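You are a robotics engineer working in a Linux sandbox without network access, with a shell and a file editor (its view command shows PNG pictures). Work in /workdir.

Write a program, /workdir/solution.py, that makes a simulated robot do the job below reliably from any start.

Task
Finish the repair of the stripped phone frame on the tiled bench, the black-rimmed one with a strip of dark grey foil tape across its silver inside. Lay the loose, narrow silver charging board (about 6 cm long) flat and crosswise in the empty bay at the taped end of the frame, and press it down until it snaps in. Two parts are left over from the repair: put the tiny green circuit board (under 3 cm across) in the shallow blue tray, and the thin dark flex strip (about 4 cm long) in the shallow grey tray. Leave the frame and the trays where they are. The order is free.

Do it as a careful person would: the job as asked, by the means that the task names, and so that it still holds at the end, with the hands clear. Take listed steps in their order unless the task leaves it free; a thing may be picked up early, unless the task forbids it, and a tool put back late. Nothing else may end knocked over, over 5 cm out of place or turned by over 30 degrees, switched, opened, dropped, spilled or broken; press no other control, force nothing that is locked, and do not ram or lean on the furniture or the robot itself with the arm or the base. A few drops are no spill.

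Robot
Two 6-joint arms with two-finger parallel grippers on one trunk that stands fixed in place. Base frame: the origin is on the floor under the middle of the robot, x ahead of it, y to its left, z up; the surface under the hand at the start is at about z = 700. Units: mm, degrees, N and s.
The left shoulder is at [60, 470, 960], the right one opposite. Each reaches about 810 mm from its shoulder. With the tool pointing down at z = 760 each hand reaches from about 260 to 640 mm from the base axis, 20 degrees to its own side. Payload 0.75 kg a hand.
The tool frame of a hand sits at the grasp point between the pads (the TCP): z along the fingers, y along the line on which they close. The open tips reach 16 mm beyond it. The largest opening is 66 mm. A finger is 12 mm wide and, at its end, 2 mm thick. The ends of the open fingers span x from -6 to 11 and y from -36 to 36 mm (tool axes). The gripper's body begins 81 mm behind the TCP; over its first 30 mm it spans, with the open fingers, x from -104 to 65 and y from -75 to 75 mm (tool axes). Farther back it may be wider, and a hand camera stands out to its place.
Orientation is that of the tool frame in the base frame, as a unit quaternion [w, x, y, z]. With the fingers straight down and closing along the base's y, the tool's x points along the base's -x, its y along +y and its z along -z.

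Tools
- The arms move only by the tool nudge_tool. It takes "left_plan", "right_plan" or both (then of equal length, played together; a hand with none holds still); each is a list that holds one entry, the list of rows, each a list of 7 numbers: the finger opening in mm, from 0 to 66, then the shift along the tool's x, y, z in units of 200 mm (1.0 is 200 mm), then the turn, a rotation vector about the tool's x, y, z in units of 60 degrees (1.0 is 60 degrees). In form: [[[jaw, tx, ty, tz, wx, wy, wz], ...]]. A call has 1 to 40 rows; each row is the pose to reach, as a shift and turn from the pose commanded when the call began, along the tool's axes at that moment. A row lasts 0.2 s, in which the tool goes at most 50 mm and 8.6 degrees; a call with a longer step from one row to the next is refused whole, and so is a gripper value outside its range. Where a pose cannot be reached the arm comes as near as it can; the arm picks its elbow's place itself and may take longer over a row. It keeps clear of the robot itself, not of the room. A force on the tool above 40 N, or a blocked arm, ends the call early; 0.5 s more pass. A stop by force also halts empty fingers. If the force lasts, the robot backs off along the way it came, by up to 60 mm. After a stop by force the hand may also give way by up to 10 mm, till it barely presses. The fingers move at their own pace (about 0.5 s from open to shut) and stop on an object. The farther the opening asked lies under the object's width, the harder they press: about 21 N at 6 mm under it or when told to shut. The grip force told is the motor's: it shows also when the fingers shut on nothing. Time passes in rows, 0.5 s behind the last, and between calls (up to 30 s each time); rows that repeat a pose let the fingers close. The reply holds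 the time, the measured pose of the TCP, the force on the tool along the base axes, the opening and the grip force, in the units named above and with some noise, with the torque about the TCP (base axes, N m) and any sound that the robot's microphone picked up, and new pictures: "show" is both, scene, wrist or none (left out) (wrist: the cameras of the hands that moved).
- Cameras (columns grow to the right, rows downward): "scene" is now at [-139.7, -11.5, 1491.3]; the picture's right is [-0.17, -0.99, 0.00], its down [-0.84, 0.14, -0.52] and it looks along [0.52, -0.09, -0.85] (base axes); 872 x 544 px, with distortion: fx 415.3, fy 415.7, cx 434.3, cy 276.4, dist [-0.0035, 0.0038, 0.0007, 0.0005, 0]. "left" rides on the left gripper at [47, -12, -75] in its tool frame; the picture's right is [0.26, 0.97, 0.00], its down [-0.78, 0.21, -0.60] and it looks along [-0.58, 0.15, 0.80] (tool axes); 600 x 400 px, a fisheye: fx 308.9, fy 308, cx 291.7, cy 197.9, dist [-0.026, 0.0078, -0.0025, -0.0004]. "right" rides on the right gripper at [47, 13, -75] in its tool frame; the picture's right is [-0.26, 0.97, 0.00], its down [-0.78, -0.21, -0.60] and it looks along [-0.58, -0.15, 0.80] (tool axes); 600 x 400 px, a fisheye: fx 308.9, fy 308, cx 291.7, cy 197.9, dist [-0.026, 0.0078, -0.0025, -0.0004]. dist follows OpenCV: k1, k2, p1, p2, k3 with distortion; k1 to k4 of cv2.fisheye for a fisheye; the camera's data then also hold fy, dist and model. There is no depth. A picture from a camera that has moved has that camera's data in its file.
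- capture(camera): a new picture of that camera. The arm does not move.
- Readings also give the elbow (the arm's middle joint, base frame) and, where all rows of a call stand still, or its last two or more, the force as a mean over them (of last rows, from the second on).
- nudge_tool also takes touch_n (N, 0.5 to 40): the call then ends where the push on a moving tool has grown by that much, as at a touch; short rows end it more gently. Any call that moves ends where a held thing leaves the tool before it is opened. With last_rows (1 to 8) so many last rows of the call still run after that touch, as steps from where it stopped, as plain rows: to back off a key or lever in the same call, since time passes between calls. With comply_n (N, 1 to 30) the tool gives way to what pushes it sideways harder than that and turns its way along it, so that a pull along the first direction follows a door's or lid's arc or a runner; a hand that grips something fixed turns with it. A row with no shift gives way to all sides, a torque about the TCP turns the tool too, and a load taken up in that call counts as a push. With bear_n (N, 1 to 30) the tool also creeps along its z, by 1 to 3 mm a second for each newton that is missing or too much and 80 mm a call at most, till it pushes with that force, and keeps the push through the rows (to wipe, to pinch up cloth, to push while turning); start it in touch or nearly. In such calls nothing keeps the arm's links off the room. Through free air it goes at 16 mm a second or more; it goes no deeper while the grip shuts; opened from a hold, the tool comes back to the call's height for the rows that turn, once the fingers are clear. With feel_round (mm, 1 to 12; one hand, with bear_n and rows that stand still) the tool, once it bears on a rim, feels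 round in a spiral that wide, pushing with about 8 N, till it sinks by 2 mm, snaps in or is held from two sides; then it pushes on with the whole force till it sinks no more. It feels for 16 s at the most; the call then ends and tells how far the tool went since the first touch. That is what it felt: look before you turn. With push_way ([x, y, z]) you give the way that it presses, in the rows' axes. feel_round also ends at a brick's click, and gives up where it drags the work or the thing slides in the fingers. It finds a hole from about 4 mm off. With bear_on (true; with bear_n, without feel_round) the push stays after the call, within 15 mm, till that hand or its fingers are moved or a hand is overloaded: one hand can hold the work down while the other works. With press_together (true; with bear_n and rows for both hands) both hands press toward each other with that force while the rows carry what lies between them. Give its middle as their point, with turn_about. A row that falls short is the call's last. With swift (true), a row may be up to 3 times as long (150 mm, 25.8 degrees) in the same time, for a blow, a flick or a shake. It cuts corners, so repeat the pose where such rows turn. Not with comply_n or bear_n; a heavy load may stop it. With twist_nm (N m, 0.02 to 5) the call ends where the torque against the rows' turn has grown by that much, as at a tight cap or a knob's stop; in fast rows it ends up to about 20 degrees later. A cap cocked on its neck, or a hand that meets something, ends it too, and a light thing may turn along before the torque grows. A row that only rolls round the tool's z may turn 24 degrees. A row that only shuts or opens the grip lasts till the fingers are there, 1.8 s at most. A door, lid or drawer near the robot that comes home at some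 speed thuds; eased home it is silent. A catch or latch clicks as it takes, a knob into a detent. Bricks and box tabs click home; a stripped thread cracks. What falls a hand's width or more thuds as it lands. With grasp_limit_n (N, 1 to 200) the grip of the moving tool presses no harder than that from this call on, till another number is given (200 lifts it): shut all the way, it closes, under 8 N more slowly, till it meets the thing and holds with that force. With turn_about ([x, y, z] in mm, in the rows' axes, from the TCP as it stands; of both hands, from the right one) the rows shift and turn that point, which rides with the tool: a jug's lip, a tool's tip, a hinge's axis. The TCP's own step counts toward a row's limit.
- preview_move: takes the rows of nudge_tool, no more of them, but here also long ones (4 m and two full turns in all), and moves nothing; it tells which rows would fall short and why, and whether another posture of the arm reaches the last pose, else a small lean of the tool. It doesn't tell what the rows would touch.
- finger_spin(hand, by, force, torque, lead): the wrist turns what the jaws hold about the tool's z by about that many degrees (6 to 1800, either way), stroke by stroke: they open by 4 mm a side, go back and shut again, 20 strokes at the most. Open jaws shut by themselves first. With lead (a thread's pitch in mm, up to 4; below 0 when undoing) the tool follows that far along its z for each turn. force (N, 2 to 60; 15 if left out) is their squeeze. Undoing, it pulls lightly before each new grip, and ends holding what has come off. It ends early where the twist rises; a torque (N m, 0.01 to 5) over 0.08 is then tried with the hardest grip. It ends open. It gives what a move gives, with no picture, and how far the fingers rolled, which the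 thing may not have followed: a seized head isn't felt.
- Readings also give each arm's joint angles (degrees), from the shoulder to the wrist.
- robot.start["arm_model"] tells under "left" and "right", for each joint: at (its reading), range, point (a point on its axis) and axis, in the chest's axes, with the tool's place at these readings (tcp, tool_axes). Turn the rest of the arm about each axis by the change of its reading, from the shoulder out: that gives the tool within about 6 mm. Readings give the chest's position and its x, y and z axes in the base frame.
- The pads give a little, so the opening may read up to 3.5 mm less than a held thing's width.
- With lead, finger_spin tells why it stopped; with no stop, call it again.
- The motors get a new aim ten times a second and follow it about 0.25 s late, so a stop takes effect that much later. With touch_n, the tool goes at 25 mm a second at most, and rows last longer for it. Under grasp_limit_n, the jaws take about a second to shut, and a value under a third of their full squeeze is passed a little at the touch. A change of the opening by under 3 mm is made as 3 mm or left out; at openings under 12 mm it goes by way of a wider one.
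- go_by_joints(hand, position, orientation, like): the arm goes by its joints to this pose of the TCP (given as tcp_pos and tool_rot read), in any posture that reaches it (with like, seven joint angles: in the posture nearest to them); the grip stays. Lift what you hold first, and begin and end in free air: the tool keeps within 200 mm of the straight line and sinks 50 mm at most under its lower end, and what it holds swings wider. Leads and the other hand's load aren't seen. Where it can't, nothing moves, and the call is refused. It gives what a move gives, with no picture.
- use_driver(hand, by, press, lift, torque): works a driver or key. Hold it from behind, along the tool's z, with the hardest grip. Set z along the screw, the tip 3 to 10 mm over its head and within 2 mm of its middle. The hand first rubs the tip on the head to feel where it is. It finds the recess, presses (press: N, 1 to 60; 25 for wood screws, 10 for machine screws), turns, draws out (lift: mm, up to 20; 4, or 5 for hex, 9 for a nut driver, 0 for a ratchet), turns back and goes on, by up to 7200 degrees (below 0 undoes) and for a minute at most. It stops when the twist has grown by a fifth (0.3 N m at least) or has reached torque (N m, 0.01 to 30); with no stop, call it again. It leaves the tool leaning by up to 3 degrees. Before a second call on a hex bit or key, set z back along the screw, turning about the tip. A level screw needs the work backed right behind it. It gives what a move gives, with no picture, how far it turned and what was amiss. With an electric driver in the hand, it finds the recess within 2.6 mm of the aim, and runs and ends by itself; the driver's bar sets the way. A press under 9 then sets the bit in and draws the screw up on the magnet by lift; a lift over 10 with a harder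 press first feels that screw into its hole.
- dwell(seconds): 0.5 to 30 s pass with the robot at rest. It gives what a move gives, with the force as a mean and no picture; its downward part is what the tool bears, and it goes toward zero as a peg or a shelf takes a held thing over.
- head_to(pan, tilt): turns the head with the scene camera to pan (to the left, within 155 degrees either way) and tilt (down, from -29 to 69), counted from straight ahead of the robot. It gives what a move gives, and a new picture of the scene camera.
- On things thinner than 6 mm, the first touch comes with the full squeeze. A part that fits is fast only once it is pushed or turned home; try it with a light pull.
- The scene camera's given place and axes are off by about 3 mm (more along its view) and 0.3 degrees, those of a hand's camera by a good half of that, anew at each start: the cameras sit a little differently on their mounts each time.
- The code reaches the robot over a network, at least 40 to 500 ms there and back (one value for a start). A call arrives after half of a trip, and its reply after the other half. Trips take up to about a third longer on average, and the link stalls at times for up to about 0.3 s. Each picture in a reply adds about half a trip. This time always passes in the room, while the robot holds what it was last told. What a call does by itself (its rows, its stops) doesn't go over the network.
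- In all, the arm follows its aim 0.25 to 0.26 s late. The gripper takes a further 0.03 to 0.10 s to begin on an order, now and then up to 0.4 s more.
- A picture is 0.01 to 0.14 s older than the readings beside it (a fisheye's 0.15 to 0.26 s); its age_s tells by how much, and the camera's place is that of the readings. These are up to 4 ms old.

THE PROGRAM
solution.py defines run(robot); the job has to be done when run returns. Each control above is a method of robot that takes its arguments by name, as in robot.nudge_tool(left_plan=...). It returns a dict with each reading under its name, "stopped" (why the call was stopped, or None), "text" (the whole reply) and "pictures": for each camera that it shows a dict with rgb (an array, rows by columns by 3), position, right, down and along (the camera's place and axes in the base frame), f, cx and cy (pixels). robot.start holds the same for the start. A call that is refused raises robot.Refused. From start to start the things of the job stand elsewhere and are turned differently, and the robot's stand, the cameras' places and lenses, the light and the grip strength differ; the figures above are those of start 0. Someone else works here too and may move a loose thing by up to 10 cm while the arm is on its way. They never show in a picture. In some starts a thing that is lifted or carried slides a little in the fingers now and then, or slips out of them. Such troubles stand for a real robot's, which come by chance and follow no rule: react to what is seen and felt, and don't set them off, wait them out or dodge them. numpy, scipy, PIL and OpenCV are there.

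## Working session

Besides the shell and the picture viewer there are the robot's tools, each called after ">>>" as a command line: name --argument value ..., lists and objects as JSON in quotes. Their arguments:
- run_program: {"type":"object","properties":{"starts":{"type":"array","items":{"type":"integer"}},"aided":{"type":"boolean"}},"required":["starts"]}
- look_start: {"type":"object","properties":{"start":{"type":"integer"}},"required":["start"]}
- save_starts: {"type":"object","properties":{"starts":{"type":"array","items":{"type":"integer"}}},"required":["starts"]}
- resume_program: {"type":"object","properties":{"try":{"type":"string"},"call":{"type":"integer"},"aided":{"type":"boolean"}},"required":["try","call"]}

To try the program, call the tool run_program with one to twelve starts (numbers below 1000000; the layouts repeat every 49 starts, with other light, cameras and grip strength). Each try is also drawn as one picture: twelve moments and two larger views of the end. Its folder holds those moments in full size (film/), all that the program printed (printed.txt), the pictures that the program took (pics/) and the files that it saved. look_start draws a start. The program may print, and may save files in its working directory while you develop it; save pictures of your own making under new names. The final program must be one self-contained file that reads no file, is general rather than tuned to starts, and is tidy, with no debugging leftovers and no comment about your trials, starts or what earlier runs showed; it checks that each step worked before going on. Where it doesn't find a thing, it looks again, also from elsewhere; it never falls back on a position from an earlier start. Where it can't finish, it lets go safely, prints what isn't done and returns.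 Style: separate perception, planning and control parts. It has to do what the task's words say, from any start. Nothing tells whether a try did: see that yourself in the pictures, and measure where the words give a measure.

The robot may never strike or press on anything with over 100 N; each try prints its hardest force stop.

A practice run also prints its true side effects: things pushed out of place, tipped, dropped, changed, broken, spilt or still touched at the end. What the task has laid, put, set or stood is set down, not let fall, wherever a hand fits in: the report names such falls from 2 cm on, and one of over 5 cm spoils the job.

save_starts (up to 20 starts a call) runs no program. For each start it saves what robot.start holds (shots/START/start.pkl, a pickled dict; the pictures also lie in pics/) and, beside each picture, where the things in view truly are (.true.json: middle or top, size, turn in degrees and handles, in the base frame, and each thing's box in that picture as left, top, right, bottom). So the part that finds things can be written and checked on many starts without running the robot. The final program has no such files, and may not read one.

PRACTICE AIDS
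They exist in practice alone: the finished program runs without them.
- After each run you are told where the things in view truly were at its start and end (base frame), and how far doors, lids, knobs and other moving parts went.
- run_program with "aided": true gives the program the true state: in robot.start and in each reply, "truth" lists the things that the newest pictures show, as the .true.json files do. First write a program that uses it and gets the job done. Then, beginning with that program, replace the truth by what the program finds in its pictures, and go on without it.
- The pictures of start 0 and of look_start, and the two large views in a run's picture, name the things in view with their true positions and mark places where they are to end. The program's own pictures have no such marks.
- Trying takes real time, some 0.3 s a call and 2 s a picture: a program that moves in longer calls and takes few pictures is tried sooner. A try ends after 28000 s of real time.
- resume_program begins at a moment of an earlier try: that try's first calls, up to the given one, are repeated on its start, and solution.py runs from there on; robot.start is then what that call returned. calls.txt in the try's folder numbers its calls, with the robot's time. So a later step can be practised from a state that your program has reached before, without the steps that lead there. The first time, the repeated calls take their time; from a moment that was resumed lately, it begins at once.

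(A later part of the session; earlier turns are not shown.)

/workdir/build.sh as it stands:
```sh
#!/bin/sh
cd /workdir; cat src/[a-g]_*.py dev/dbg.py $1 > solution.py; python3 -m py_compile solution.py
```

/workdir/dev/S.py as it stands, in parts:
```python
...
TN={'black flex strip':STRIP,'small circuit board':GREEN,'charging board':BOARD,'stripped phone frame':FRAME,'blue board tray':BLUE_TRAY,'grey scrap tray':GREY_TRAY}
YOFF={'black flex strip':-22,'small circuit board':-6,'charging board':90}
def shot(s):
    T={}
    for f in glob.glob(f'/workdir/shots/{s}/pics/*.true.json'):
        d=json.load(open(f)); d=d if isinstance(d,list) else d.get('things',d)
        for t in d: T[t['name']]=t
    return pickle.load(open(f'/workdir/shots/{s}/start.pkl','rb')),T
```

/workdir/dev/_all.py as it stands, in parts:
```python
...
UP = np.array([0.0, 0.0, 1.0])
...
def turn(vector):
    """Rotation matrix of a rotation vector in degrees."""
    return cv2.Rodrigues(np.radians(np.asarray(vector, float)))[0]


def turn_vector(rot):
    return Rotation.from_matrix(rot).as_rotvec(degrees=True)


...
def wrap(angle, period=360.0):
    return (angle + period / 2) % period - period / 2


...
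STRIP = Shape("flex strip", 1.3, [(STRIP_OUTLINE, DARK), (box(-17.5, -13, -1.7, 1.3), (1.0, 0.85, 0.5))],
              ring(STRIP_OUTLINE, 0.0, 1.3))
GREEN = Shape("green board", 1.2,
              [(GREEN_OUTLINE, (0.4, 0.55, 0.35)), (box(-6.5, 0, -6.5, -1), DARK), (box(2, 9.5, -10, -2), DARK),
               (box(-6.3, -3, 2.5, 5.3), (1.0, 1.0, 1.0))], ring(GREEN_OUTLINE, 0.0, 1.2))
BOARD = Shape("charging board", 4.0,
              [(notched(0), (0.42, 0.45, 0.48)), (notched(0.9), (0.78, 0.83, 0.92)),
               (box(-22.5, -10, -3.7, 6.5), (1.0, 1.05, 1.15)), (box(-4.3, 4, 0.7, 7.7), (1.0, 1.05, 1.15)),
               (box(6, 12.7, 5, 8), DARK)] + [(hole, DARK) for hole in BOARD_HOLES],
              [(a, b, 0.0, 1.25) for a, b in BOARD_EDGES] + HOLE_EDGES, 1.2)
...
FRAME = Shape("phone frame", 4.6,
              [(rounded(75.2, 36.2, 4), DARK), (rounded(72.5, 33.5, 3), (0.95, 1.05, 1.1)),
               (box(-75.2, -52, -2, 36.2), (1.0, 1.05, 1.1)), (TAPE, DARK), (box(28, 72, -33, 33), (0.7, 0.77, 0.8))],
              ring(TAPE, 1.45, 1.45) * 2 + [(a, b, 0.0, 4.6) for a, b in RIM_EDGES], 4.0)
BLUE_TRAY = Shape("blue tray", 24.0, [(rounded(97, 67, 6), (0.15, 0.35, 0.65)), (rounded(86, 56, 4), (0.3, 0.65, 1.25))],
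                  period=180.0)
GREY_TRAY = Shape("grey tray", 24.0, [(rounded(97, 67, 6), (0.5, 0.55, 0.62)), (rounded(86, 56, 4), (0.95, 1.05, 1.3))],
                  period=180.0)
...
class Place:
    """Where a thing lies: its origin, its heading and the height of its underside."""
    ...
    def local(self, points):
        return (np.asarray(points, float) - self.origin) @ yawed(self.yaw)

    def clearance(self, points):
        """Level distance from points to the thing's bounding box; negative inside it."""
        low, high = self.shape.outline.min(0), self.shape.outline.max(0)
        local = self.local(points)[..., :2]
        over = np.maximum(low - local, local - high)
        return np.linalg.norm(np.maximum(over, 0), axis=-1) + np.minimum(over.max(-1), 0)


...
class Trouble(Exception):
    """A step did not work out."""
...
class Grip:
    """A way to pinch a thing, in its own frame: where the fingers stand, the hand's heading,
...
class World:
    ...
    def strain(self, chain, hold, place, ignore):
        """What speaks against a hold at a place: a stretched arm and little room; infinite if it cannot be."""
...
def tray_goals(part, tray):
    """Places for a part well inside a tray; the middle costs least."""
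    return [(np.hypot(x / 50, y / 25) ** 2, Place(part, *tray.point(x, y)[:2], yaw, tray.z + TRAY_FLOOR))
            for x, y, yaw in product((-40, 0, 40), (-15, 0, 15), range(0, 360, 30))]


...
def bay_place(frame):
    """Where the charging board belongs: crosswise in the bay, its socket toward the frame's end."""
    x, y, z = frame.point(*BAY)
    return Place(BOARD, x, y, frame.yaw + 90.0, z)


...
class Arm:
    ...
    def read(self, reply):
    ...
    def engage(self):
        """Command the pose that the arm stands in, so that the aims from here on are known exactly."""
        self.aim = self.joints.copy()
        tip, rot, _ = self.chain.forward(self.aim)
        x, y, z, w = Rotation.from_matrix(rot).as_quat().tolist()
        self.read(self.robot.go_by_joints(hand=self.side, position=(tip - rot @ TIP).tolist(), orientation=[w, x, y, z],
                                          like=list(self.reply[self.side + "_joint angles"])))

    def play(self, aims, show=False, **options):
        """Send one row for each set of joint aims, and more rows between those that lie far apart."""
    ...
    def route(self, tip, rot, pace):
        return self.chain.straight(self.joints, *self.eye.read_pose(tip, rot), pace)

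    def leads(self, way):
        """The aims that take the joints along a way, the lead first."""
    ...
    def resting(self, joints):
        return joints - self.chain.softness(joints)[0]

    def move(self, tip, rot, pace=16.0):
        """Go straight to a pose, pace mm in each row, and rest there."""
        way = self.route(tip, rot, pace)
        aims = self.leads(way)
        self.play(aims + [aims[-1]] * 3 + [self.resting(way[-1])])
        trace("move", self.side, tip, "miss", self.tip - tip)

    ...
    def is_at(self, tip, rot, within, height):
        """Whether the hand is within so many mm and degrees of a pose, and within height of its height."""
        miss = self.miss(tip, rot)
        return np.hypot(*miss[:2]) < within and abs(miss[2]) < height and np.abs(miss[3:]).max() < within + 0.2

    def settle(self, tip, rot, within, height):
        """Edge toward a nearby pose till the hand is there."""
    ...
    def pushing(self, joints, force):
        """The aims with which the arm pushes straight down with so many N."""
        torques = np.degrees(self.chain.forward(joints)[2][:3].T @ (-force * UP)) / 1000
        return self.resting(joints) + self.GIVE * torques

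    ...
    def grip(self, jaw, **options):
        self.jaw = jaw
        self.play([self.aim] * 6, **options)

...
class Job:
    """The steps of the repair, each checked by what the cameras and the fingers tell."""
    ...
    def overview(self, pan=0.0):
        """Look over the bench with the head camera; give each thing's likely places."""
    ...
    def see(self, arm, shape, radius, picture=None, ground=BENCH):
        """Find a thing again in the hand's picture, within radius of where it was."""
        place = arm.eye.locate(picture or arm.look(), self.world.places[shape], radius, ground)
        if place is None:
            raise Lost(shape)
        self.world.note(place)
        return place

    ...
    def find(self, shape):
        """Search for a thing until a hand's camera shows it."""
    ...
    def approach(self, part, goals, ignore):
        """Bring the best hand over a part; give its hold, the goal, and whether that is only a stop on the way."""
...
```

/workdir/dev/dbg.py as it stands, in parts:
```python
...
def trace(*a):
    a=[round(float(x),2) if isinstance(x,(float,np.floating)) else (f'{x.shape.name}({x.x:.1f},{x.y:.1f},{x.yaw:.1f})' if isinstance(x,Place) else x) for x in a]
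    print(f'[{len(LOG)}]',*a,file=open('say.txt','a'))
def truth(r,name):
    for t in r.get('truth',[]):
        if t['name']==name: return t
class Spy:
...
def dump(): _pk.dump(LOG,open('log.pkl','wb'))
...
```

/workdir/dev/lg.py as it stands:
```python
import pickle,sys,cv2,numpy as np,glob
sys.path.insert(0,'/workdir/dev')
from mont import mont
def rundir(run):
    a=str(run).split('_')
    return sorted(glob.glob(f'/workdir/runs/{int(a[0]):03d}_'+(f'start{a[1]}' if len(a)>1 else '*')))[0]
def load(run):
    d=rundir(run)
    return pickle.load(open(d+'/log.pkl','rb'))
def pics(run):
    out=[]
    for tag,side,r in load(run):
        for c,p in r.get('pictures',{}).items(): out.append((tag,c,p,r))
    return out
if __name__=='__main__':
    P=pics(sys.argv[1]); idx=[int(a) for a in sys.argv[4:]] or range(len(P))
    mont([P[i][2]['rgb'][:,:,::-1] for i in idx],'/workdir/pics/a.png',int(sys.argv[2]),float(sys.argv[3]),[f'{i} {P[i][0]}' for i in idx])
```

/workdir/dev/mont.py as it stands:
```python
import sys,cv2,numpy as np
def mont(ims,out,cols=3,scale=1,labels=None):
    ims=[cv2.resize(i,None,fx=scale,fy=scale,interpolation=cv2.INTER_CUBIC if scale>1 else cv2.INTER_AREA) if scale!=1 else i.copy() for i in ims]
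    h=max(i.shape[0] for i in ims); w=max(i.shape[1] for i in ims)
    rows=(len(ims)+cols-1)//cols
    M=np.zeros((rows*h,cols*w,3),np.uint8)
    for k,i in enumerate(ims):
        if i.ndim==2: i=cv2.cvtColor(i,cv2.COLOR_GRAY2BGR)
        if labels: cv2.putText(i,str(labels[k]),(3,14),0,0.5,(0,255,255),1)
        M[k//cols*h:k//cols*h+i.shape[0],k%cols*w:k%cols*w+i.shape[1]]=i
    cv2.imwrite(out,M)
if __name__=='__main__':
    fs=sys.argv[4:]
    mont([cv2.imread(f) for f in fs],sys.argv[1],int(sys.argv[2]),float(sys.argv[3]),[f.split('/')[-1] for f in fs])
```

View /workdir/pics/a.png

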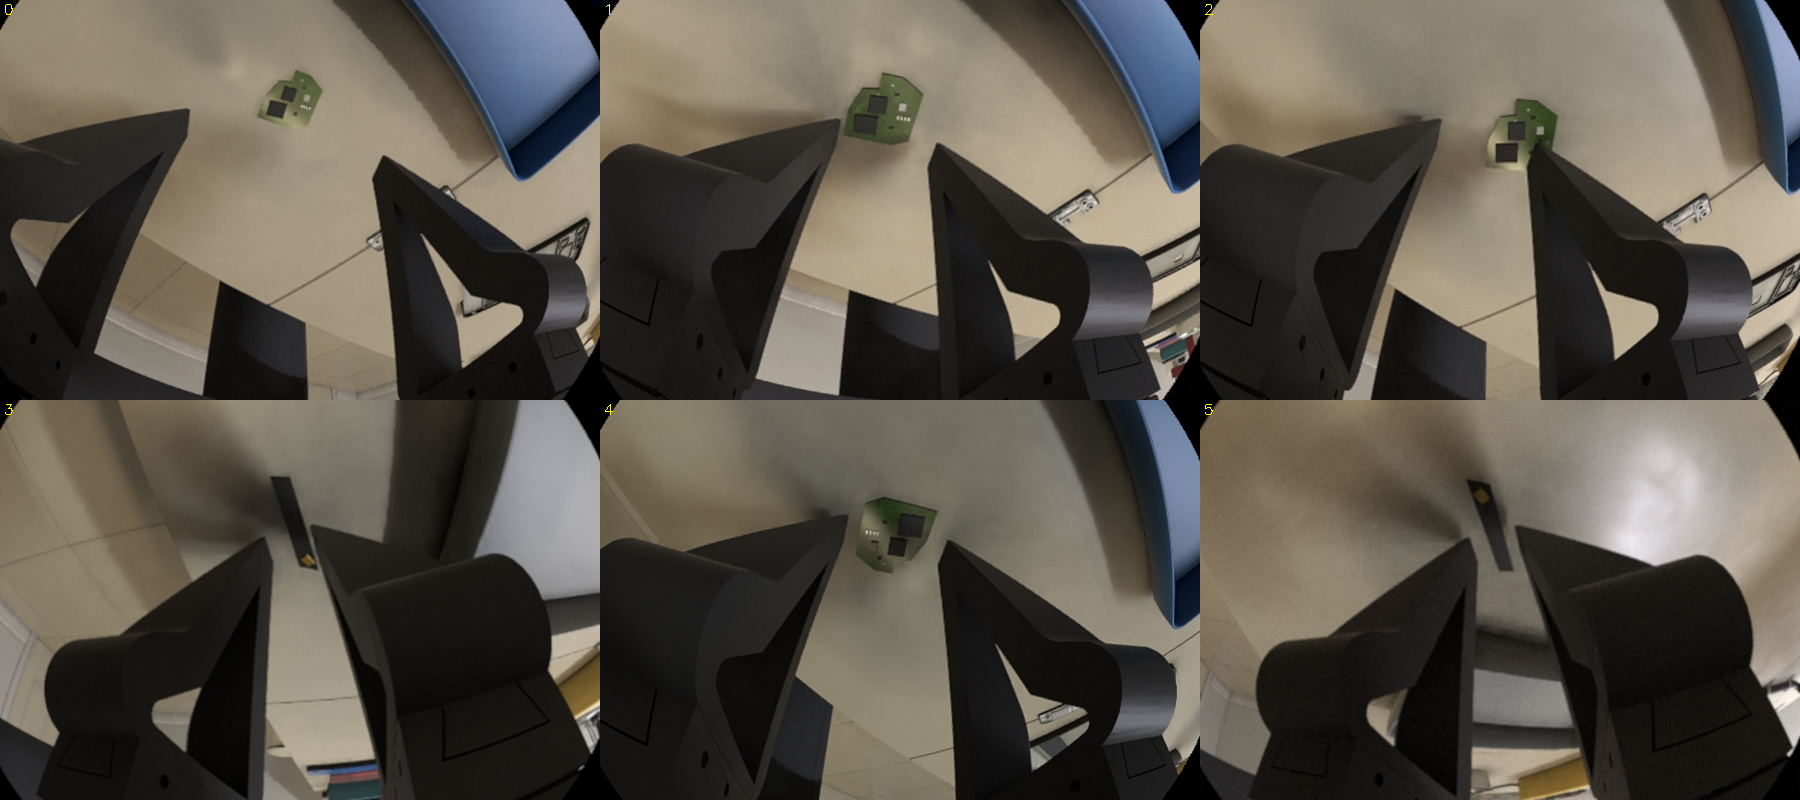

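```bash
cd /workdir && cat > dev/e6.py <<'E'
def run(robot):
    robot=Spy(robot)
    try: main(robot)
    finally: dump()
TNAME={STRIP:'black flex strip',GREEN:'small circuit board',BOARD:'charging board'}
def main(robot):
    J=Job(robot); J.overview(); rng=np.random.default_rng(int(abs(robot.start['left_tcp_pos'][0])*10))
    for part,tray,n in ((GREEN,BLUE_TRAY,18),(STRIP,GREY_TRAY,12)):
        planned=None
        modes=list(rng.permutation(['pos3','pos6','full']*(n//3))); downs=rng.permutation([14,22]*(n//2)); rolls=rng.permutation([-1.2,0,1.2]*(n//3)); leans=rng.permutation([0,12]*(n//2)); extras=rng.permutation([10,22]*(n//2))
        for mode,down,roll,lean,extra in zip(modes,downs,rolls,leans,extras):
            out={}
            try:
                if planned is None or np.linalg.norm(planned.origin-J.world.places[part].origin)>20 or abs(wrap(planned.yaw-J.world.places[part].yaw))>25:
                    hold,goal,_=J.approach(part,tray_goals(part,J.world.places[tray]),()); planned=J.world.places[part]
                    A=J.arms[hold.side]; w=hold.grip.width
                    tip,rot=hold.pose(J.world.places[part]); A.move(tip+16*UP,rot,8.0)
                h=replace(hold,lean=lean*(1 if hold.lean>=0 else -1) if abs(hold.lean)<10 else hold.lean); A.jaw=w+extra
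                def pose():
                    tip,rot=h.pose(J.world.places[part]); return tip,turn(-rot[:,0]*roll)@rot
                J.see(A,part,30); tip,rot=pose()
                if not A.is_at(tip+6*UP,rot,3,4): A.move(tip+6*UP,rot,3.0); J.see(A,part,8); tip,rot=pose()
                A.settle(tip+5*UP,rot,0.8,2.5)
                def state(): return f"z{A.tip[2]-tip[2]:.1f},y{(A.tip-tip)@rot[:,1]:.1f},r{roll-turn_vector(A.rot@rot.T)@rot[:,0]:.2f},f{A.force[2]:.0f}"
                way=A.route(tip-1.5*UP,rot,2.0); aims=A.leads(way); A.play(aims+[aims[-1]]*2+[A.pushing(way[-1],f) for f in (8,11,14,min(18,down),down,down,down)])
                out['a']=state(); out['stage']='close'
                A.jaw=0.0 if mode=='full' else max(0,w-float(mode[3:])); js=[A.jaw]*6
                A.read(robot.nudge_tool(**{A.side+'_plan':[[[j,0,0,0,0,0,0] for j in js]]},grasp_limit_n=200))
                if A.reply['stopped']: st=A.reply['stopped']; A.engage(); raise Trouble(st)
                out.update(b=state(),gap=A.gap,F=A.reply[A.side+'_finger_force'],stage='lift')
                A.move(A.tip+8*UP,A.rot,2.0); t=truth(A.reply,TNAME[part])
                out.update(gap2=A.gap,t=t and (t['foot_top_z'],t['tilt']),stage='OK' if A.gap>w-4 and A.reply[A.side+'_finger_force']>2 else 'empty')
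                A.move(tip+1.0*UP,rot,2.0)
            except Lost: trace('lost'); J.find(part); planned=None; continue
            except Trouble as e: out['why']='force' if 'force' in str(e) else 'left' if 'left the' in str(e) else str(e)
            trace('TRIAL',part.name[:5],mode,down,roll,h.lean,extra,' '.join(f'{k}={v}' for k,v in out.items()))
            try: A.play([A.resting(A.joints)]*2); A.grip(hold.jaw); A.move(np.r_[A.tip[:2],707],A.rot,3.0)
            except Trouble as e: trace('TR',e)
E
./build.sh dev/e6.py
```

```text
(no output)
```

>>> run_program --starts '[52]' --aided true

```text
start 52: the program ran to its end; ended at 603 s after 300 calls; force stops 14, the hardest at 60 N; side effects: none; picture: runs/015_start52/film.png
truly, at the start (base frame, mm): stripped phone frame middle [425.0, 24.0, 703.0], turned -17.0 degrees; small circuit board middle [371.0, 284.0, 701.0], turned -152.0 degrees; board tray top [500.0, 270.0, 702.0], turned -90.0 degrees; black flex strip middle [280.0, -149.0, 701.0], turned 126.0 degrees; scrap tray top [412.0, -234.0, 702.0], turned 3.0 degrees; blue board tray middle [500.0, 270.0, 712.0], turned -90.0 degrees; grey scrap tray middle [412.0, -234.0, 712.0], turned 3.0 degrees; near board catch middle [356.0, 12.0, 703.0], slid to -0.0 (shut 0.0, open 1.0); foil tape strip middle [384.0, 20.0, 702.0], turned -17.0 degrees; empty red can middle [566.0, 504.0, 768.0], turned -132.0 degrees; charging board middle [370.0, 180.0, 702.0], turned -90.0 degrees; foil tape tail middle [390.0, 39.0, 702.0], turned to -0.2 degrees (shut 0.0, open 100.0); foil tape tail middle [394.0, 54.0, 702.0], turned to 0.2 degrees (shut 0.0, open 100.0); white backlight panel middle [667.0, 376.0, 713.0], turned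 -128.0 degrees; small ivory phone shell middle [679.0, 351.0, 709.0], turned -95.0 degrees; far board catch middle [374.0, 73.0, 703.0], slid to -0.0 (shut 0.0, open 1.0)
truly, at the end (base frame, mm): stripped phone frame middle [425.0, 24.0, 703.0], turned -17.0 degrees; small circuit board middle [276.0, 187.0, 701.0], turned -108.0 degrees; board tray top [500.0, 270.0, 702.0], turned -90.0 degrees; black flex strip middle [311.0, -201.0, 701.0], turned 115.0 degrees; grey scrap tray middle [414.0, -236.0, 712.0], turned 3.0 degrees; foil tape strip middle [384.0, 20.0, 702.0], turned -17.0 degrees; foil tape tail middle [390.0, 39.0, 702.0], turned to -0.2 degrees (shut 0.0, open 100.0); foil tape tail middle [394.0, 54.0, 702.0], turned to 0.2 degrees (shut 0.0, open 100.0); charging board middle [370.0, 180.0, 702.0], turned -90.0 degrees; blue board tray middle [500.0, 270.0, 712.0], turned -90.0 degrees; narrow charger lead tip middle [593.0, -393.0, 703.0], turned 179.0 degrees; steel alcohol dish middle [432.0, -552.0, 716.0], turned -90.0 degrees; wide charger lead tip middle [659.0, -368.0, 703.0], turned 135.0 degrees; empty red can middle [566.0, 504.0, 768.0], turned -132.0 degrees
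truly, parts that move: near board catch slides from 0 (shut) to 1 (open) mm: -0 at the start, -0 to -0 on the way, -0 at the end; foil tape tail turns from 0 (shut) to 100 (open) degrees: -0.2 at the start, -0.2 to -0.2 on the way, -0.2 at the end; foil tape tail turns from 0 (shut) to 100 (open) degrees: 0.2 at the start, 0.2 to 0.2 on the way, 0.2 at the end; far board catch slides from 0 (shut) to 1 (open) mm: -0 at the start, -0 to -0 on the way, -0 at the end
```

```bash
cd /workdir; grep "TRIAL\|STOPPED\|PLAN\|lost" runs/015_start52/say.txt | cut -c1-190
```

```text
[6] PLAN 1.45 False Hold(side='left', grip=Grip(x=5.1, y=-1.3, z=0.0, yaw=0.0, width=22.6, depth=1.2, cost=0.0), flip=0.0, lean=0) green board(510.0,275.0,210.0)
[15] STOPPED stopped in row 1 (left hand): the force on the tool passed its limit at 41 N (the readings are from after the stop); the commanded pose is now the measured one
[16] TRIAL green full 22 0.0 0 22 a=z-0.9,y-0.5,r-0.08,f31 stage=close why=force
[26] STOPPED stopped in row 1 (left hand): the force on the tool passed its limit at 52 N (the readings are from after the stop); the commanded pose is now the measured one
[27] TRIAL green pos3 22 1.2 0 10 a=z-0.4,y-0.5,r0.98,f35 stage=close why=force
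[30] PLAN 1.44 False Hold(side='left', grip=Grip(x=5.1, y=-1.3, z=0.0, yaw=0.0, width=22.6, depth=1.2, cost=0.0), flip=0.0, lean=0) green board(510.0,275.0,210.0)
[39] STOPPED stopped in row 1 (left hand): the force on the tool passed its limit at 60 N (the readings are from after the stop); the commanded pose is now the measured one
[40] TRIAL green pos3 14 1.2 0 10 a=z-0.4,y-0.5,r1.23,f20 stage=close why=force
[49] STOPPED stopped in row 1 (left hand): the force on the tool passed its limit at 40 N (the readings are from after the stop); the commanded pose is now the measured one
[50] TRIAL green pos6 22 -1.2 0 22 a=z-0.7,y0.1,r-1.13,f27 stage=close why=force
[58] STOPPED stopped in row 1 (left hand): the force on the tool passed its limit at 48 N (the readings are from after the stop); the commanded pose is now the measured one
[59] TRIAL green full 22 0.0 12 22 a=z-0.5,y0.5,r0.13,f27 stage=close why=force
[60] STOPPED stopped in row 2 (left hand): the force on the tool passed its limit at 40 N (the readings are from after the stop); the commanded pose is now the measured one
[61] PLAN 1.45 False Hold(side='left', grip=Grip(x=5.1, y=-1.3, z=0.0, yaw=0.0, width=22.6, depth=1.2, cost=0.0), flip=0.0, lean=0) green board(510.0,275.0,210.0)
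[73] STOPPED stopped in row 1 (left hand): the force on the tool passed its limit at 40 N (the readings are from after the stop); the commanded pose is now the measured one
[74] TRIAL green pos6 22 -1.2 12 10 a=z-0.6,y0.1,r-1.17,f30 stage=close why=force
[83] STOPPED stopped in row 3 (left hand): the held thing left the tool; the commanded pose is now the measured one
[84] TRIAL green pos3 14 -1.2 12 22 a=z-0.0,y0.1,r-1.01,f20 stage=lift b=z-0.2,y2.3,r-0.61,f18 gap=21.7 F=15.4 why=left
[94] TRIAL green full 14 0.0 12 10 a=z-0.4,y0.1,r0.05,f21 stage=empty b=z-0.2,y1.2,r0.32,f21 gap=20.5 F=32.7 gap2=0.0 t=([700.0, 701.0], 0)
[105] TRIAL green full 14 -1.2 0 22 a=z0.3,y0.5,r-0.98,f24 stage=empty b=z1.4,y4.6,r-0.48,f21 gap=11.7 F=33.5 gap2=0.0 t=([700.0, 701.0], 0)
[116] STOPPED stopped in row 1 (left hand): the force on the tool passed its limit at 41 N (the readings are from after the stop); the commanded pose is now the measured one
[117] TRIAL green full 14 1.2 0 22 a=z-0.5,y-0.2,r1.18,f23 stage=close why=force
[125] STOPPED stopped in row 1 (left hand): the force on the tool passed its limit at 52 N (the readings are from after the stop); the commanded pose is now the measured one
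[126] TRIAL green pos6 22 1.2 0 10 a=z-0.5,y-0.2,r1.16,f31 stage=close why=force
[129] PLAN 1.49 False Hold(side='left', grip=Grip(x=5.1, y=-1.3, z=0.0, yaw=0.0, width=22.6, depth=1.2, cost=0.0), flip=180.0, lean=0) green board(510.0,275.0,210.0)
[134] PLAN 2.32 False Hold(side='left', grip=Grip(x=-1.1, y=-1.5, z=0.0, yaw=90.0, width=26.9, depth=1.2, cost=0.5), flip=0.0, lean=-5) green board(510.0,275.0,240.0)
[145] STOPPED stopped in row 4 (left hand): the force on the tool passed its limit at 40 N (the readings are from after the stop); the commanded pose is now the measured one
[146] TRIAL green pos3 22 1.2 -12 10 a=z0.1,y-0.2,r0.97,f30 stage=lift b=z0.0,y-3.5,r0.89,f31 gap=26.1 F=14.1 why=force
[156] STOPPED stopped in row 4 (left hand): the held thing left the tool; the commanded pose is now the measured one
[157] TRIAL green pos3 14 -1.2 0 10 a=z-0.3,y-0.1,r-1.29,f23 stage=lift b=z-0.2,y2.3,r-0.87,f21 gap=26.1 F=14.3 why=left
[169] TRIAL green pos6 14 0.0 -12 22 a=z-0.0,y0.6,r0.18,f19 stage=empty b=z-0.1,y3.9,r0.17,f22 gap=21.4 F=2.7 gap2=20.5 t=([700.0, 701.0], 0)
[179] STOPPED stopped in row 1 (left hand): the force on the tool passed its limit at 40 N (the readings are from after the stop); the commanded pose is now the measured one
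[180] TRIAL green pos6 14 -1.2 -12 10 a=z0.8,y0.3,r-1.18,f22 stage=close why=force
[190] TRIAL green pos3 22 1.2 -12 22 a=z0.4,y0.4,r1.02,f30 stage=empty b=z-0.2,y-5.8,r0.67,f29 gap=22.9 F=2.3 gap2=22.2 t=([700.0, 701.0], 0)
[201] TRIAL green full 22 0.0 -12 10 a=z-0.0,y-0.1,r-0.06,f32 stage=OK b=z0.3,y3.8,r0.22,f31 gap=25.6 F=33.3 gap2=25.6 t=([708.0, 711.0], 3)
[204] PLAN 1.49 False Hold(side='left', grip=Grip(x=5.1, y=-1.3, z=0.0, yaw=0.0, width=22.6, depth=1.2, cost=0.0), flip=180.0, lean=0) green board(510.0,275.0,240.0)
[214] STOPPED stopped in row 1 (left hand): the force on the tool passed its limit at 40 N (the readings are from after the stop); the commanded pose is now the measured one
[215] TRIAL green pos6 14 0.0 0 22 a=z-0.1,y-0.1,r0.07,f24 stage=close why=force
[218] PLAN 1.3 False Hold(side='right', grip=Grip(x=0.0, y=0.0, z=0.0, yaw=-0.5, width=5.8, depth=1.3, cost=0.0), flip=180.0, lean=0) flex strip(415.0,-235.0,90.0)
[237] STOPPED stopped in row 1 (right hand): the force on the tool passed its limit at 40 N (the readings are from after the stop); the commanded pose is now the measured one
[238] TRIAL flex  full 22 1.2 0 22 a=z0.9,y1.2,r1.39,f36 stage=close why=force
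[249] STOPPED stopped in row 3 (right hand): the force on the tool passed its limit at 40 N (the readings are from after the stop); the commanded pose is now the measured one
[250] TRIAL flex  pos6 14 0.0 0 10 a=z1.6,y-1.3,r-0.20,f26 stage=lift b=z1.6,y1.7,r0.23,f22 gap=4.8 F=33.1 why=force
[261] TRIAL flex  full 14 1.2 0 22 a=z0.9,y0.0,r1.32,f24 stage=OK b=z0.7,y-1.4,r0.99,f24 gap=4.5 F=32.3 gap2=4.5 t=([709.0, 711.0], 1)
[271] TRIAL flex  pos3 14 0.0 0 10 a=z1.2,y0.9,r0.17,f22 stage=empty b=z1.1,y1.0,r0.15,f21 gap=1.6 F=0.0 gap2=2.0 t=([700.0, 701.0], 0)
[274] PLAN 9.49 False Hold(side='right', grip=Grip(x=0.0, y=0.0, z=0.0, yaw=-0.5, width=5.8, depth=1.3, cost=0.0), flip=180.0, lean=5) flex strip(415.0,-235.0,90.0)
[277] TRIAL flex  pos3 14 1.2 0 22 why=neither hand can take the flex strip to its place
[280] TRIAL flex  pos3 14 -1.2 0 22 why=neither hand can take the flex strip to its place
[283] TRIAL flex  pos6 22 -1.2 0 10 why=neither hand can take the flex strip to its place
[286] TRIAL flex  pos3 22 -1.2 0 10 why=neither hand can take the flex strip to its place
[289] TRIAL flex  pos6 22 0.0 0 10 why=neither hand can take the flex strip to its place
[292] TRIAL flex  pos6 14 -1.2 0 22 why=neither hand can take the flex strip to its place
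[295] TRIAL flex  full 22 1.2 0 22 why=neither hand can take the flex strip to its place
[298] TRIAL flex  full 22 0.0 0 10 why=neither hand can take the flex strip to its place
```

```bash
cd /workdir && cat > dev/e7.py <<'E'
def run(robot):
    robot=Spy(robot)
    try: main(robot)
    finally: dump()
TNAME={STRIP:'black flex strip',GREEN:'small circuit board',BOARD:'charging board'}
def main(robot):
    J=Job(robot); J.overview()
    for part,tray,spots in ((GREEN,BLUE_TRAY,[(5,17),(5,7.5),(5,2),(5.5,-6),(5,-11.8),(5,-18)]),(STRIP,GREY_TRAY,[(0,9),(0,0),(12,0),(-15,0),(0,-9)]),(BOARD,None,[(0,15),(0,4),(0,-4),(-16,2),(-16,-6),(24,0),(0,-15)])):
        hold,goal,_=J.approach(part,tray_goals(part,J.world.places[tray]) if tray else [(0.0,bay_place(J.world.places[FRAME]))],(FRAME,))
        A=J.arms[hold.side]; tip,rot=hold.pose(J.world.places[part]); A.move(tip+16*UP,rot,8.0); J.see(A,part,12); A.jaw=0.0
        for x,y in spots:
            h=replace(hold,lean=10,grip=Grip(x,y,0,0,0,0.01))
            h=replace(h,flip=0 if abs(wrap(hold.flip+hold.grip.yaw))<=90 else 180)
            try:
                tip,rot=h.pose(J.world.places[part]); A.move(tip+8*UP,rot,3.0); A.settle(tip+7*UP,rot,0.6,2.0)
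                way=A.route(tip-1.5*UP,rot,1.5); aims=A.leads(way); A.play(aims+[aims[-1]]*3); z0=A.tip[2]-tip[2]; f0=A.force[2]
                zs=[]
                for f in (6,12,18): A.play([A.pushing(way[-1],f)]*4); zs.append((round(A.tip[2]-tip[2],2),round(A.force[2])))
                trace('PROBE',part.name[:5],x,y,J.world.places[part].local(A.tip)[:2],round(z0,2),round(f0),' '.join(f'{a}/{b}' for a,b in zs))
                A.move(A.tip+8*UP,rot,3.0)
            except Trouble as e: trace('TR',e); A.move(A.tip+8*UP,rot,3.0)
E
./build.sh dev/e7.py
```

```text
(no output)
```

>>> run_program --starts '[52]' --aided true

```text
start 52: the program ran to its end; ended at 347 s after 158 calls; force stops 1, the hardest at 40 N; side effects: none; picture: runs/016_start52/film.png
truly, at the start (base frame, mm): stripped phone frame middle [425.0, 24.0, 703.0], turned -17.0 degrees; small circuit board middle [371.0, 284.0, 701.0], turned -152.0 degrees; board tray top [500.0, 270.0, 702.0], turned -90.0 degrees; black flex strip middle [280.0, -149.0, 701.0], turned 126.0 degrees; scrap tray top [412.0, -234.0, 702.0], turned 3.0 degrees; blue board tray middle [500.0, 270.0, 712.0], turned -90.0 degrees; grey scrap tray middle [412.0, -234.0, 712.0], turned 3.0 degrees; near board catch middle [356.0, 12.0, 703.0], slid to -0.0 (shut 0.0, open 1.0); foil tape strip middle [384.0, 20.0, 702.0], turned -17.0 degrees; empty red can middle [566.0, 504.0, 768.0], turned -132.0 degrees; charging board middle [370.0, 180.0, 702.0], turned -90.0 degrees; foil tape tail middle [390.0, 39.0, 702.0], turned to -0.2 degrees (shut 0.0, open 100.0); foil tape tail middle [394.0, 54.0, 702.0], turned to 0.2 degrees (shut 0.0, open 100.0); white backlight panel middle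 [667.0, 376.0, 713.0], turned -128.0 degrees; small ivory phone shell middle [679.0, 351.0, 709.0], turned -95.0 degrees; far board catch middle [374.0, 73.0, 703.0], slid to -0.0 (shut 0.0, open 1.0)
truly, at the end (base frame, mm): stripped phone frame middle [425.0, 24.0, 703.0], turned -17.0 degrees; small circuit board middle [374.0, 283.0, 701.0], turned -151.0 degrees; board tray top [500.0, 270.0, 702.0], turned -90.0 degrees; black flex strip middle [282.0, -147.0, 701.0], turned 126.0 degrees; scrap tray top [412.0, -234.0, 702.0], turned 3.0 degrees; charging board middle [373.0, 161.0, 702.0], turned -112.0 degrees; far board catch middle [374.0, 73.0, 703.0], slid to -0.0 (shut 0.0, open 1.0); foil tape tail middle [394.0, 54.0, 702.0], turned to 0.2 degrees (shut 0.0, open 100.0); foil tape tail middle [390.0, 39.0, 702.0], turned to -0.2 degrees (shut 0.0, open 100.0); foil tape strip middle [384.0, 20.0, 702.0], turned -17.0 degrees; blue board tray middle [500.0, 270.0, 712.0], turned -90.0 degrees; grey scrap tray middle [412.0, -234.0, 712.0], turned 3.0 degrees; small ivory phone shell middle [679.0, 351.0, 709.0], turned -95.0 degrees; white backlight panel middle [667.0, 376.0, 713.0], turned -128.0 degrees; black phone back cover middle [709.0, 317.0, 702.0], turned -52.0 degrees; empty red can middle [566.0, 504.0, 768.0], turned -132.0 degrees
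truly, parts that move: near board catch slides from 0 (shut) to 1 (open) mm: -0 at the start, -0 to -0 on the way, -0 at the end; foil tape tail turns from 0 (shut) to 100 (open) degrees: -0.2 at the start, -0.2 to -0.2 on the way, -0.2 at the end; foil tape tail turns from 0 (shut) to 100 (open) degrees: 0.2 at the start, 0.2 to 0.2 on the way, 0.2 at the end; far board catch slides from 0 (shut) to 1 (open) mm: -0 at the start, -0 to -0 on the way, -0 at the end
```

```bash
cd /workdir; grep "PROBE\|STOPPED\|PLAN\|TR" runs/016_start52/say.txt | cut -c1-190
```

```text
[6] PLAN 1.45 False Hold(side='left', grip=Grip(x=5.1, y=-1.3, z=0.0, yaw=0.0, width=22.6, depth=1.2, cost=0.0), flip=0.0, lean=0) green board(510.0,275.0,210.0)
[21] PROBE green 5 17 [ 9.23 17.4 ] -1.02 7 -1.61/5 -1.61/10 -1.71/18
[30] PROBE green 5 7.5 [8.75 7.99] -0.42 8 -0.81/5 -0.91/14 -0.91/23
[37] PROBE green 5 2 [9.5  2.47] -0.42 9 -0.51/7 -0.61/16 -0.61/24
[44] PROBE green 5.5 -6 [ 9.48 -5.41] -0.52 9 -0.71/7 -0.71/14 -0.71/24
[50] PROBE green 5 -11.8 [  9.57 -10.87] -0.53 9 -0.62/7 -0.62/14 -0.72/25
[56] PROBE green 5 -18 [  8.91 -17.69] -0.61 7 -0.81/4 -1.61/14 -1.61/21
[57] PLAN 1.3 False Hold(side='right', grip=Grip(x=0.0, y=0.0, z=0.0, yaw=-0.5, width=5.8, depth=1.3, cost=0.0), flip=180.0, lean=0) flex strip(415.0,-235.0,90.0)
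[69] PROBE flex  0 9 [-6.34  9.49] 1.1 16 1.1/15 1.1/22 1.1/30
[77] PROBE flex  0 0 [-4.72 -0.99] 2.1 15 2.0/13 2.0/19 2.0/29
[86] PROBE flex  12 0 [ 7.93 -0.85] 1.8 12 1.9/11 1.8/19 1.8/27
[95] PROBE flex  -15 0 [-20.14  -0.89] 2.3 16 2.3/14 2.3/22 2.3/30
[102] PROBE flex  0 -9 [-5.12 -9.26] 1.2 12 1.2/11 1.2/17 1.1/26
[103] PLAN 2.27 False Hold(side='left', grip=Grip(x=0.0, y=4.0, z=1.3, yaw=90.0, width=8.2, depth=2.7, cost=0.0), flip=0.0, lean=-5) charging board(368.8,40.9,434.2)
[116] PROBE charg 0 15 [ 5.44 14.95] 1.45 13 1.45/12 1.35/19 1.35/26
[125] PROBE charg 0 4 [7.68 1.63] 4.84 17 4.94/14 4.74/23 4.64/32
[133] PROBE charg 0 -4 [ 7.07 -5.64] 2.15 14 2.04/10 1.94/18 1.84/25
[140] PROBE charg -16 2 [-9.89  0.63] 3.95 18 3.95/17 3.74/22 2.64/29
[143] STOPPED stopped in row 8 (left hand): the force on the tool passed its limit at 40 N (the readings are from after the stop); the commanded pose is now the measured one
[144] TR the left arm was stopped: stopped in row 8 (left hand): the force on the tool passed its limit at 40 N (the readings are from after the stop); the commanded pose is now the measured
[150] PROBE charg 24 0 [29.02 -0.57] 1.15 12 1.05/13 1.15/18 1.05/27
[158] PROBE charg 0 -15 [  7.29 -17.3 ] 4.95 17 4.74/12 4.64/21 4.54/29
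```

```bash
cd /workdir && python3 - <<'E'
import sys; sys.path.insert(0,'dev')
from S import *
for s in range(20):
    st,T=shot(s); P={n:Place(TN[n],*T[n]['centre'][:2],T[n]['yaw']-YOFF.get(n,0)) for n in TN if n in T}
    o=[]
    for n in ('black flex strip','small circuit board','charging board'):
        p=P[n]; o.append(f"{n[:5]} ({p.x:.0f},{p.y:.0f},{T[n]['yaw']:.0f}) clr {min(q.clearance(p.origin) for m,q in P.items() if m!=n):.0f}")
    print(s,' | '.join(o))
E
```

```text
0 black (433,-221,90) clr 88 | small (363,246,-124) clr 52 | charg (470,80,-90) clr 27
1 black (314,-261,-125) clr 108 | small (306,115,94) clr 43 | charg (370,80,-90) clr 54
2 black (350,-234,145) clr 79 | small (278,106,97) clr 91 | charg (370,30,-90) clr 59
3 black (280,-149,126) clr 39 | small (371,284,-152) clr 62 | charg (370,180,-90) clr 63
4 black (407,-140,-104) clr 44 | small (446,303,100) clr 26 | charg (420,130,-90) clr 47
5 black (336,-265,-37) clr 91 | small (317,104,99) clr 69 | charg (370,30,-90) clr 63
6 black (385,-192,169) clr 92 | small (306,148,50) clr 68 | charg (370,80,-90) clr 63
7 black (280,-167,148) clr 69 | small (319,261,-48) clr 62 | charg (370,80,-90) clr 45
8 black (340,-128,-65) clr 63 | small (310,190,29) clr 59 | charg (370,130,-90) clr 60
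9 black (295,-322,-153) clr 39 | small (335,137,-81) clr 74 | charg (370,30,-90) clr 52
10 black (331,-147,162) clr 87 | small (317,232,-97) clr 51 | charg (370,130,-90) clr 12
11 black (347,-203,-123) clr 101 | small (313,185,1) clr 89 | charg (420,130,-90) clr 31
12 black (317,-293,-85) clr 88 | small (372,161,61) clr 111 | charg (420,30,-90) clr 63
13 black (288,-182,-177) clr 126 | small (342,167,38) clr 26 | charg (370,80,-90) clr 45
14 black (276,-140,-164) clr 35 | small (262,240,-28) clr 126 | charg (320,80,-90) clr 65
15 black (375,-238,-36) clr 36 | small (320,182,50) clr 87 | charg (370,30,-90) clr 25
16 black (329,-174,145) clr 101 | small (346,166,157) clr 51 | charg (420,130,-90) clr 39
17 black (272,-223,-119) clr 59 | small (302,67,31) clr 47 | charg (370,30,-90) clr 61
18 black (292,-241,9) clr 120 | small (335,198,52) clr 61 | charg (370,30,-90) clr 36
19 black (272,-266,36) clr 133 | small (260,66,-81) clr 40 | charg (320,30,-90) clr 54
```

View /workdir/start0/pics/000_scene.png

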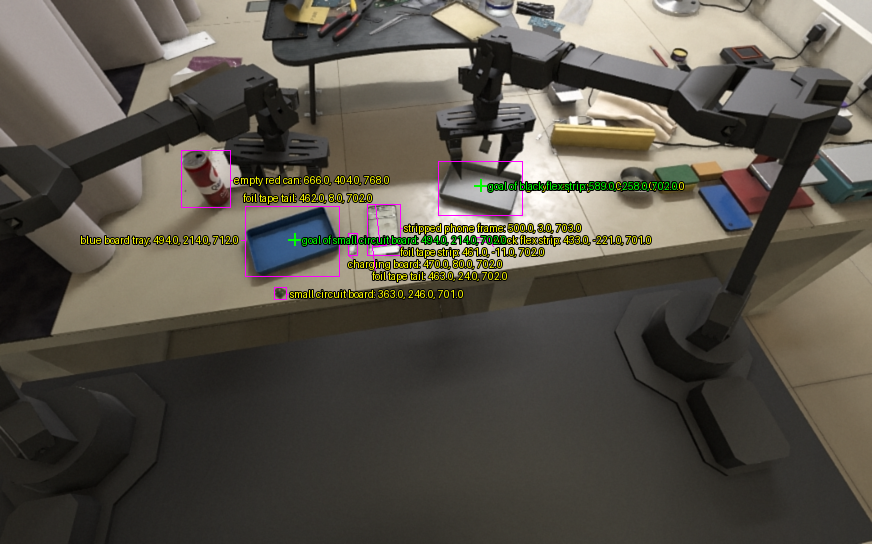

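```bash
cd /workdir && cat > dev/e8.py <<'E'
def run(robot):
    robot=Spy(robot)
    try: main(robot)
    finally: dump()
TNAME={STRIP:'black flex strip',GREEN:'small circuit board',BOARD:'charging board'}
def main(robot):
    J=Job(robot); J.overview(); rng=np.random.default_rng(int(abs(robot.start['left_tcp_pos'][0])*10))
    for part,tray,n in ((STRIP,GREY_TRAY,45),):
        planned=None
        F=lambda v: rng.permutation(np.resize(np.array(v,object),n))
        for mode,down,lean,extra,x in zip(F(['pos2','lim6','pos4']),F(['L3','L9','P8']),F([-20,-10,0,10,20]),F([4,9]),F([-11,0,11])):
            out={}
            try:
                if planned is None or np.linalg.norm(planned.origin-J.world.places[part].origin)>30 or abs(wrap(planned.yaw-J.world.places[part].yaw))>30:
                    hold,goal,_=J.approach(part,tray_goals(part,J.world.places[tray]),()); planned=J.world.places[part]
                    A=J.arms[hold.side]; w=hold.grip.width
                    tip,rot=hold.pose(J.world.places[part]); A.move(tip+16*UP,rot,8.0)
                h=replace(hold,lean=lean,grip=replace(hold.grip,x=x,depth=0.7)); A.jaw=w+extra
                if J.world.strain(A.chain,h,J.world.places[part],(part,))>6: trace('skip',lean); continue
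                tip,rot=h.pose(J.world.places[part])
                if not A.is_at(tip+6*UP,rot,3,4): A.move(tip+7*UP,rot,3.0)
                J.see(A,part,30); tip,rot=h.pose(J.world.places[part])
                if not A.is_at(tip+6*UP,rot,3,4): A.move(tip+6*UP,rot,3.0); J.see(A,part,8); tip,rot=h.pose(J.world.places[part])
                A.settle(tip+4*UP,rot,0.7,2.5)
                def state(): return f"z{A.tip[2]-tip[2]:.1f},y{(A.tip-tip)@rot[:,1]:.1f},r{-turn_vector(A.rot@rot.T)@rot[:,0]:.1f},f{A.force[2]:.0f}"
                way=A.route(tip-1.5*UP,rot,2.0); aims=A.leads(way)
                push=lambda f: A.pushing(way[-1],f)-A.resting(way[-1])
                last={'L3':aims[-1]+push(1),'L9':aims[-1]+push(4),'P8':A.pushing(way[-1],8)}[down]
                A.play(aims+[aims[-1]]*2+[last]*3)
                out['a']=state(); out['stage']='close'
                A.jaw=0.0 if mode=='lim6' else max(0,w-float(mode[3:])); js=[A.jaw]*(8 if mode=='lim6' else 4)
                A.read(robot.nudge_tool(**{A.side+'_plan':[[[j,0,0,0,0,0,0] for j in js]]},grasp_limit_n=6 if mode=='lim6' else 200))
                if A.reply['stopped']: st=A.reply['stopped']; A.engage(); raise Trouble(st)
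                out.update(b=state(),gap=A.gap,F=A.reply[A.side+'_finger_force'],stage='lift')
                A.move(A.tip+7*UP,A.rot,2.0); t=truth(A.reply,TNAME[part])
                out.update(gap2=A.gap,t=t and (t['foot_top_z'],t['tilt']),stage='OK' if w-1.6<A.gap<w+1 and A.reply[A.side+'_finger_force']>2 else 'empty')
                if out['stage']=='OK': A.move(tip+0.5*UP,rot,2.0)
            except Lost: trace('lost'); J.find(part); planned=None; continue
            except Trouble as e: out['why']='force' if 'force' in str(e) else 'left' if 'left the' in str(e) else str(e)
            trace('TRIAL',part.name[:5],mode,down,lean,extra,x,' '.join(f'{k}={v}' for k,v in out.items()))
            try: A.jaw=hold.jaw; A.play([A.resting(A.joints)]*3,grasp_limit_n=200); A.move(np.r_[A.tip[:2],707],A.rot,3.0)
            except Trouble as e: trace('TR',e)
E
./build.sh dev/e8.py
```

```text
(no output)
```

>>> run_program --starts '[6]' --aided true

```text
start 6: the program ran to its end; ended at 282 s after 124 calls; force stops 0; side effects: none; picture: runs/017_start6/film.png
truly, at the start (base frame, mm): stripped phone frame middle [425.0, -32.0, 703.0], turned 29.0 degrees; small circuit board middle [306.0, 148.0, 701.0], turned 50.0 degrees; board tray top [500.0, 170.0, 702.0], turned -90.0 degrees; black flex strip middle [385.0, -192.0, 701.0], turned 169.0 degrees; scrap tray top [471.0, -375.0, 702.0], turned -4.0 degrees; grey scrap tray middle [471.0, -375.0, 712.0], turned -4.0 degrees; charging board middle [370.0, 80.0, 702.0], turned -90.0 degrees; foil tape strip middle [400.0, -65.0, 702.0], turned 29.0 degrees; foil tape tail middle [390.0, -47.0, 702.0], turned to -0.2 degrees (shut 0.0, open 100.0); far board catch middle [355.0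, -35.0, 703.0], slid to -0.0 (shut 0.0, open 1.0); narrow charger lead tip middle [593.0, -493.0, 703.0], turned 179.0 degrees; foil tape tail middle [382.0, -33.0, 702.0], turned to 0.2 degrees (shut 0.0, open 100.0); blue board tray middle [500.0, 170.0, 712.0], turned -90.0 degrees; wide charger lead tip middle [659.0, -468.0, 703.0], turned 135.0 degrees; gold phone back cover middle [809.0, -268.0, 961.0], turned -147.0 degrees; white charging lead middle [674.0, -532.0, 711.0]
truly, at the end (base frame, mm): stripped phone frame middle [425.0, -32.0, 703.0], turned 29.0 degrees; small circuit board middle [306.0, 148.0, 701.0], turned 50.0 degrees; board tray top [500.0, 170.0, 702.0], turned -90.0 degrees; black flex strip middle [384.0, -197.0, 701.0], turned 166.0 degrees; scrap tray top [471.0, -375.0, 702.0], turned -4.0 degrees; foil tape strip middle [400.0, -65.0, 702.0], turned 29.0 degrees; foil tape tail middle [390.0, -47.0, 702.0], turned to -0.2 degrees (shut 0.0, open 100.0); foil tape tail middle [382.0, -33.0, 702.0], turned to 0.2 degrees (shut 0.0, open 100.0); grey scrap tray middle [471.0, -375.0, 712.0], turned -4.0 degrees; charging board middle [370.0, 80.0, 702.0], turned -90.0 degrees; narrow charger lead tip middle [593.0, -493.0, 703.0], turned 179.0 degrees; empty red can middle [566.0, 404.0, 768.0], turned -132.0 degrees; blue board tray middle [500.0, 170.0, 712.0], turned -90.0 degrees; white backlight panel middle [667.0, 276.0, 713.0], turned -128.0 degrees
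truly, parts that move: foil tape tail turns from 0 (shut) to 100 (open) degrees: -0.2 at the start, -0.2 to -0.2 on the way, -0.2 at the end; far board catch slides from 0 (shut) to 1 (open) mm: -0 at the start, -0 to -0 on the way, -0 at the end; foil tape tail turns from 0 (shut) to 100 (open) degrees: 0.2 at the start, 0.2 to 0.2 on the way, 0.2 at the end; curved tweezers arm turns from 0 (shut) to 4 (open) degrees: -0 at the start, -0 to -0 on the way, -0 at the end
```

```bash
cd /workdir; grep "TRIAL\|PLAN\|TR \|skip\|lost" runs/017_start6/say.txt | cut -c1-170 | sed 's/TRIAL flex //'
```

```text
[6] PLAN 1.37 False Hold(side='right', grip=Grip(x=0.0, y=0.0, z=0.0, yaw=-0.5, width=5.8, depth=1.3, cost=0.0), flip=0.0, lean=0) flex strip(470.0,-365.0,150.0)
[17]  lim6 P8 -20 9 -11 a=z3.1,y0.2,r0.1,f19 stage=empty b=z2.8,y2.1,r0.4,f20 gap=12.0 F=4.6 gap2=0.0 t=([705.0, 729.0], 92)
[21] lost
[36] PLAN 1.31 False Hold(side='right', grip=Grip(x=0.0, y=0.0, z=0.0, yaw=-0.5, width=5.8, depth=1.3, cost=0.0), flip=0.0, lean=0) flex strip(470.0,-365.0,150.0)
[39]  lim6 L9 0 9 -11 why=neither hand can take the flex strip to its place
[41]  pos4 L3 10 4 11 why=neither hand can take the flex strip to its place
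[43]  pos4 L9 10 4 11 why=neither hand can take the flex strip to its place
[45]  lim6 P8 10 9 -11 why=neither hand can take the flex strip to its place
[47]  pos2 L9 20 9 11 why=neither hand can take the flex strip to its place
[49]  pos4 P8 20 9 11 why=neither hand can take the flex strip to its place
[51]  pos2 L3 20 4 -11 why=neither hand can take the flex strip to its place
[53]  pos2 L3 -20 4 0 why=neither hand can take the flex strip to its place
[55]  pos4 P8 0 4 11 why=neither hand can take the flex strip to its place
[57]  pos4 L9 0 9 0 why=neither hand can take the flex strip to its place
[59]  pos4 L3 -20 4 0 why=neither hand can take the flex strip to its place
[61]  pos4 L9 0 4 -11 why=neither hand can take the flex strip to its place
[63]  lim6 P8 -10 4 -11 why=neither hand can take the flex strip to its place
[65]  pos2 L3 -20 9 11 why=neither hand can take the flex strip to its place
[67]  lim6 L9 -10 4 11 why=neither hand can take the flex strip to its place
[69]  lim6 L3 -10 4 0 why=neither hand can take the flex strip to its place
[71]  pos4 L9 -10 9 -11 why=neither hand can take the flex strip to its place
[73]  lim6 P8 0 4 0 why=neither hand can take the flex strip to its place
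[75]  pos2 L3 10 4 0 why=neither hand can take the flex strip to its place
[77]  pos2 P8 0 4 0 why=neither hand can take the flex strip to its place
[79]  pos2 L3 -20 4 11 why=neither hand can take the flex strip to its place
[81]  pos4 L3 20 9 -11 why=neither hand can take the flex strip to its place
[83]  pos2 L3 20 4 -11 why=neither hand can take the flex strip to its place
[85]  pos2 P8 10 4 -11 why=neither hand can take the flex strip to its place
[87]  pos2 L9 10 4 11 why=neither hand can take the flex strip to its place
[89]  lim6 L3 10 9 11 why=neither hand can take the flex strip to its place
[91]  pos2 L9 0 9 11 why=neither hand can take the flex strip to its place
[93]  lim6 P8 -20 9 -11 why=neither hand can take the flex strip to its place
[95]  lim6 L9 -10 9 -11 why=neither hand can take the flex strip to its place
[97]  pos2 L3 20 9 0 why=neither hand can take the flex strip to its place
[99]  pos2 L3 -10 9 0 why=neither hand can take the flex strip to its place
[101]  pos4 P8 -10 9 0 why=neither hand can take the flex strip to its place
[103]  pos4 P8 20 4 0 why=neither hand can take the flex strip to its place
[105]  pos4 P8 -20 4 0 why=neither hand can take the flex strip to its place
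[107]  pos4 L9 -20 9 11 why=neither hand can take the flex strip to its place
[109]  lim6 L9 -10 9 0 why=neither hand can take the flex strip to its place
[111]  pos2 L3 10 4 0 why=neither hand can take the flex strip to its place
[113]  pos4 L9 -20 9 -11 why=neither hand can take the flex strip to its place
[115]  lim6 P8 10 9 -11 why=neither hand can take the flex strip to its place
[117]  pos4 P8 20 4 -11 why=neither hand can take the flex strip to its place
[119]  lim6 L3 20 9 0 why=neither hand can take the flex strip to its place
[121]  pos2 P8 0 9 11 why=neither hand can take the flex strip to its place
[123]  lim6 L9 0 4 11 why=neither hand can take the flex strip to its place
```

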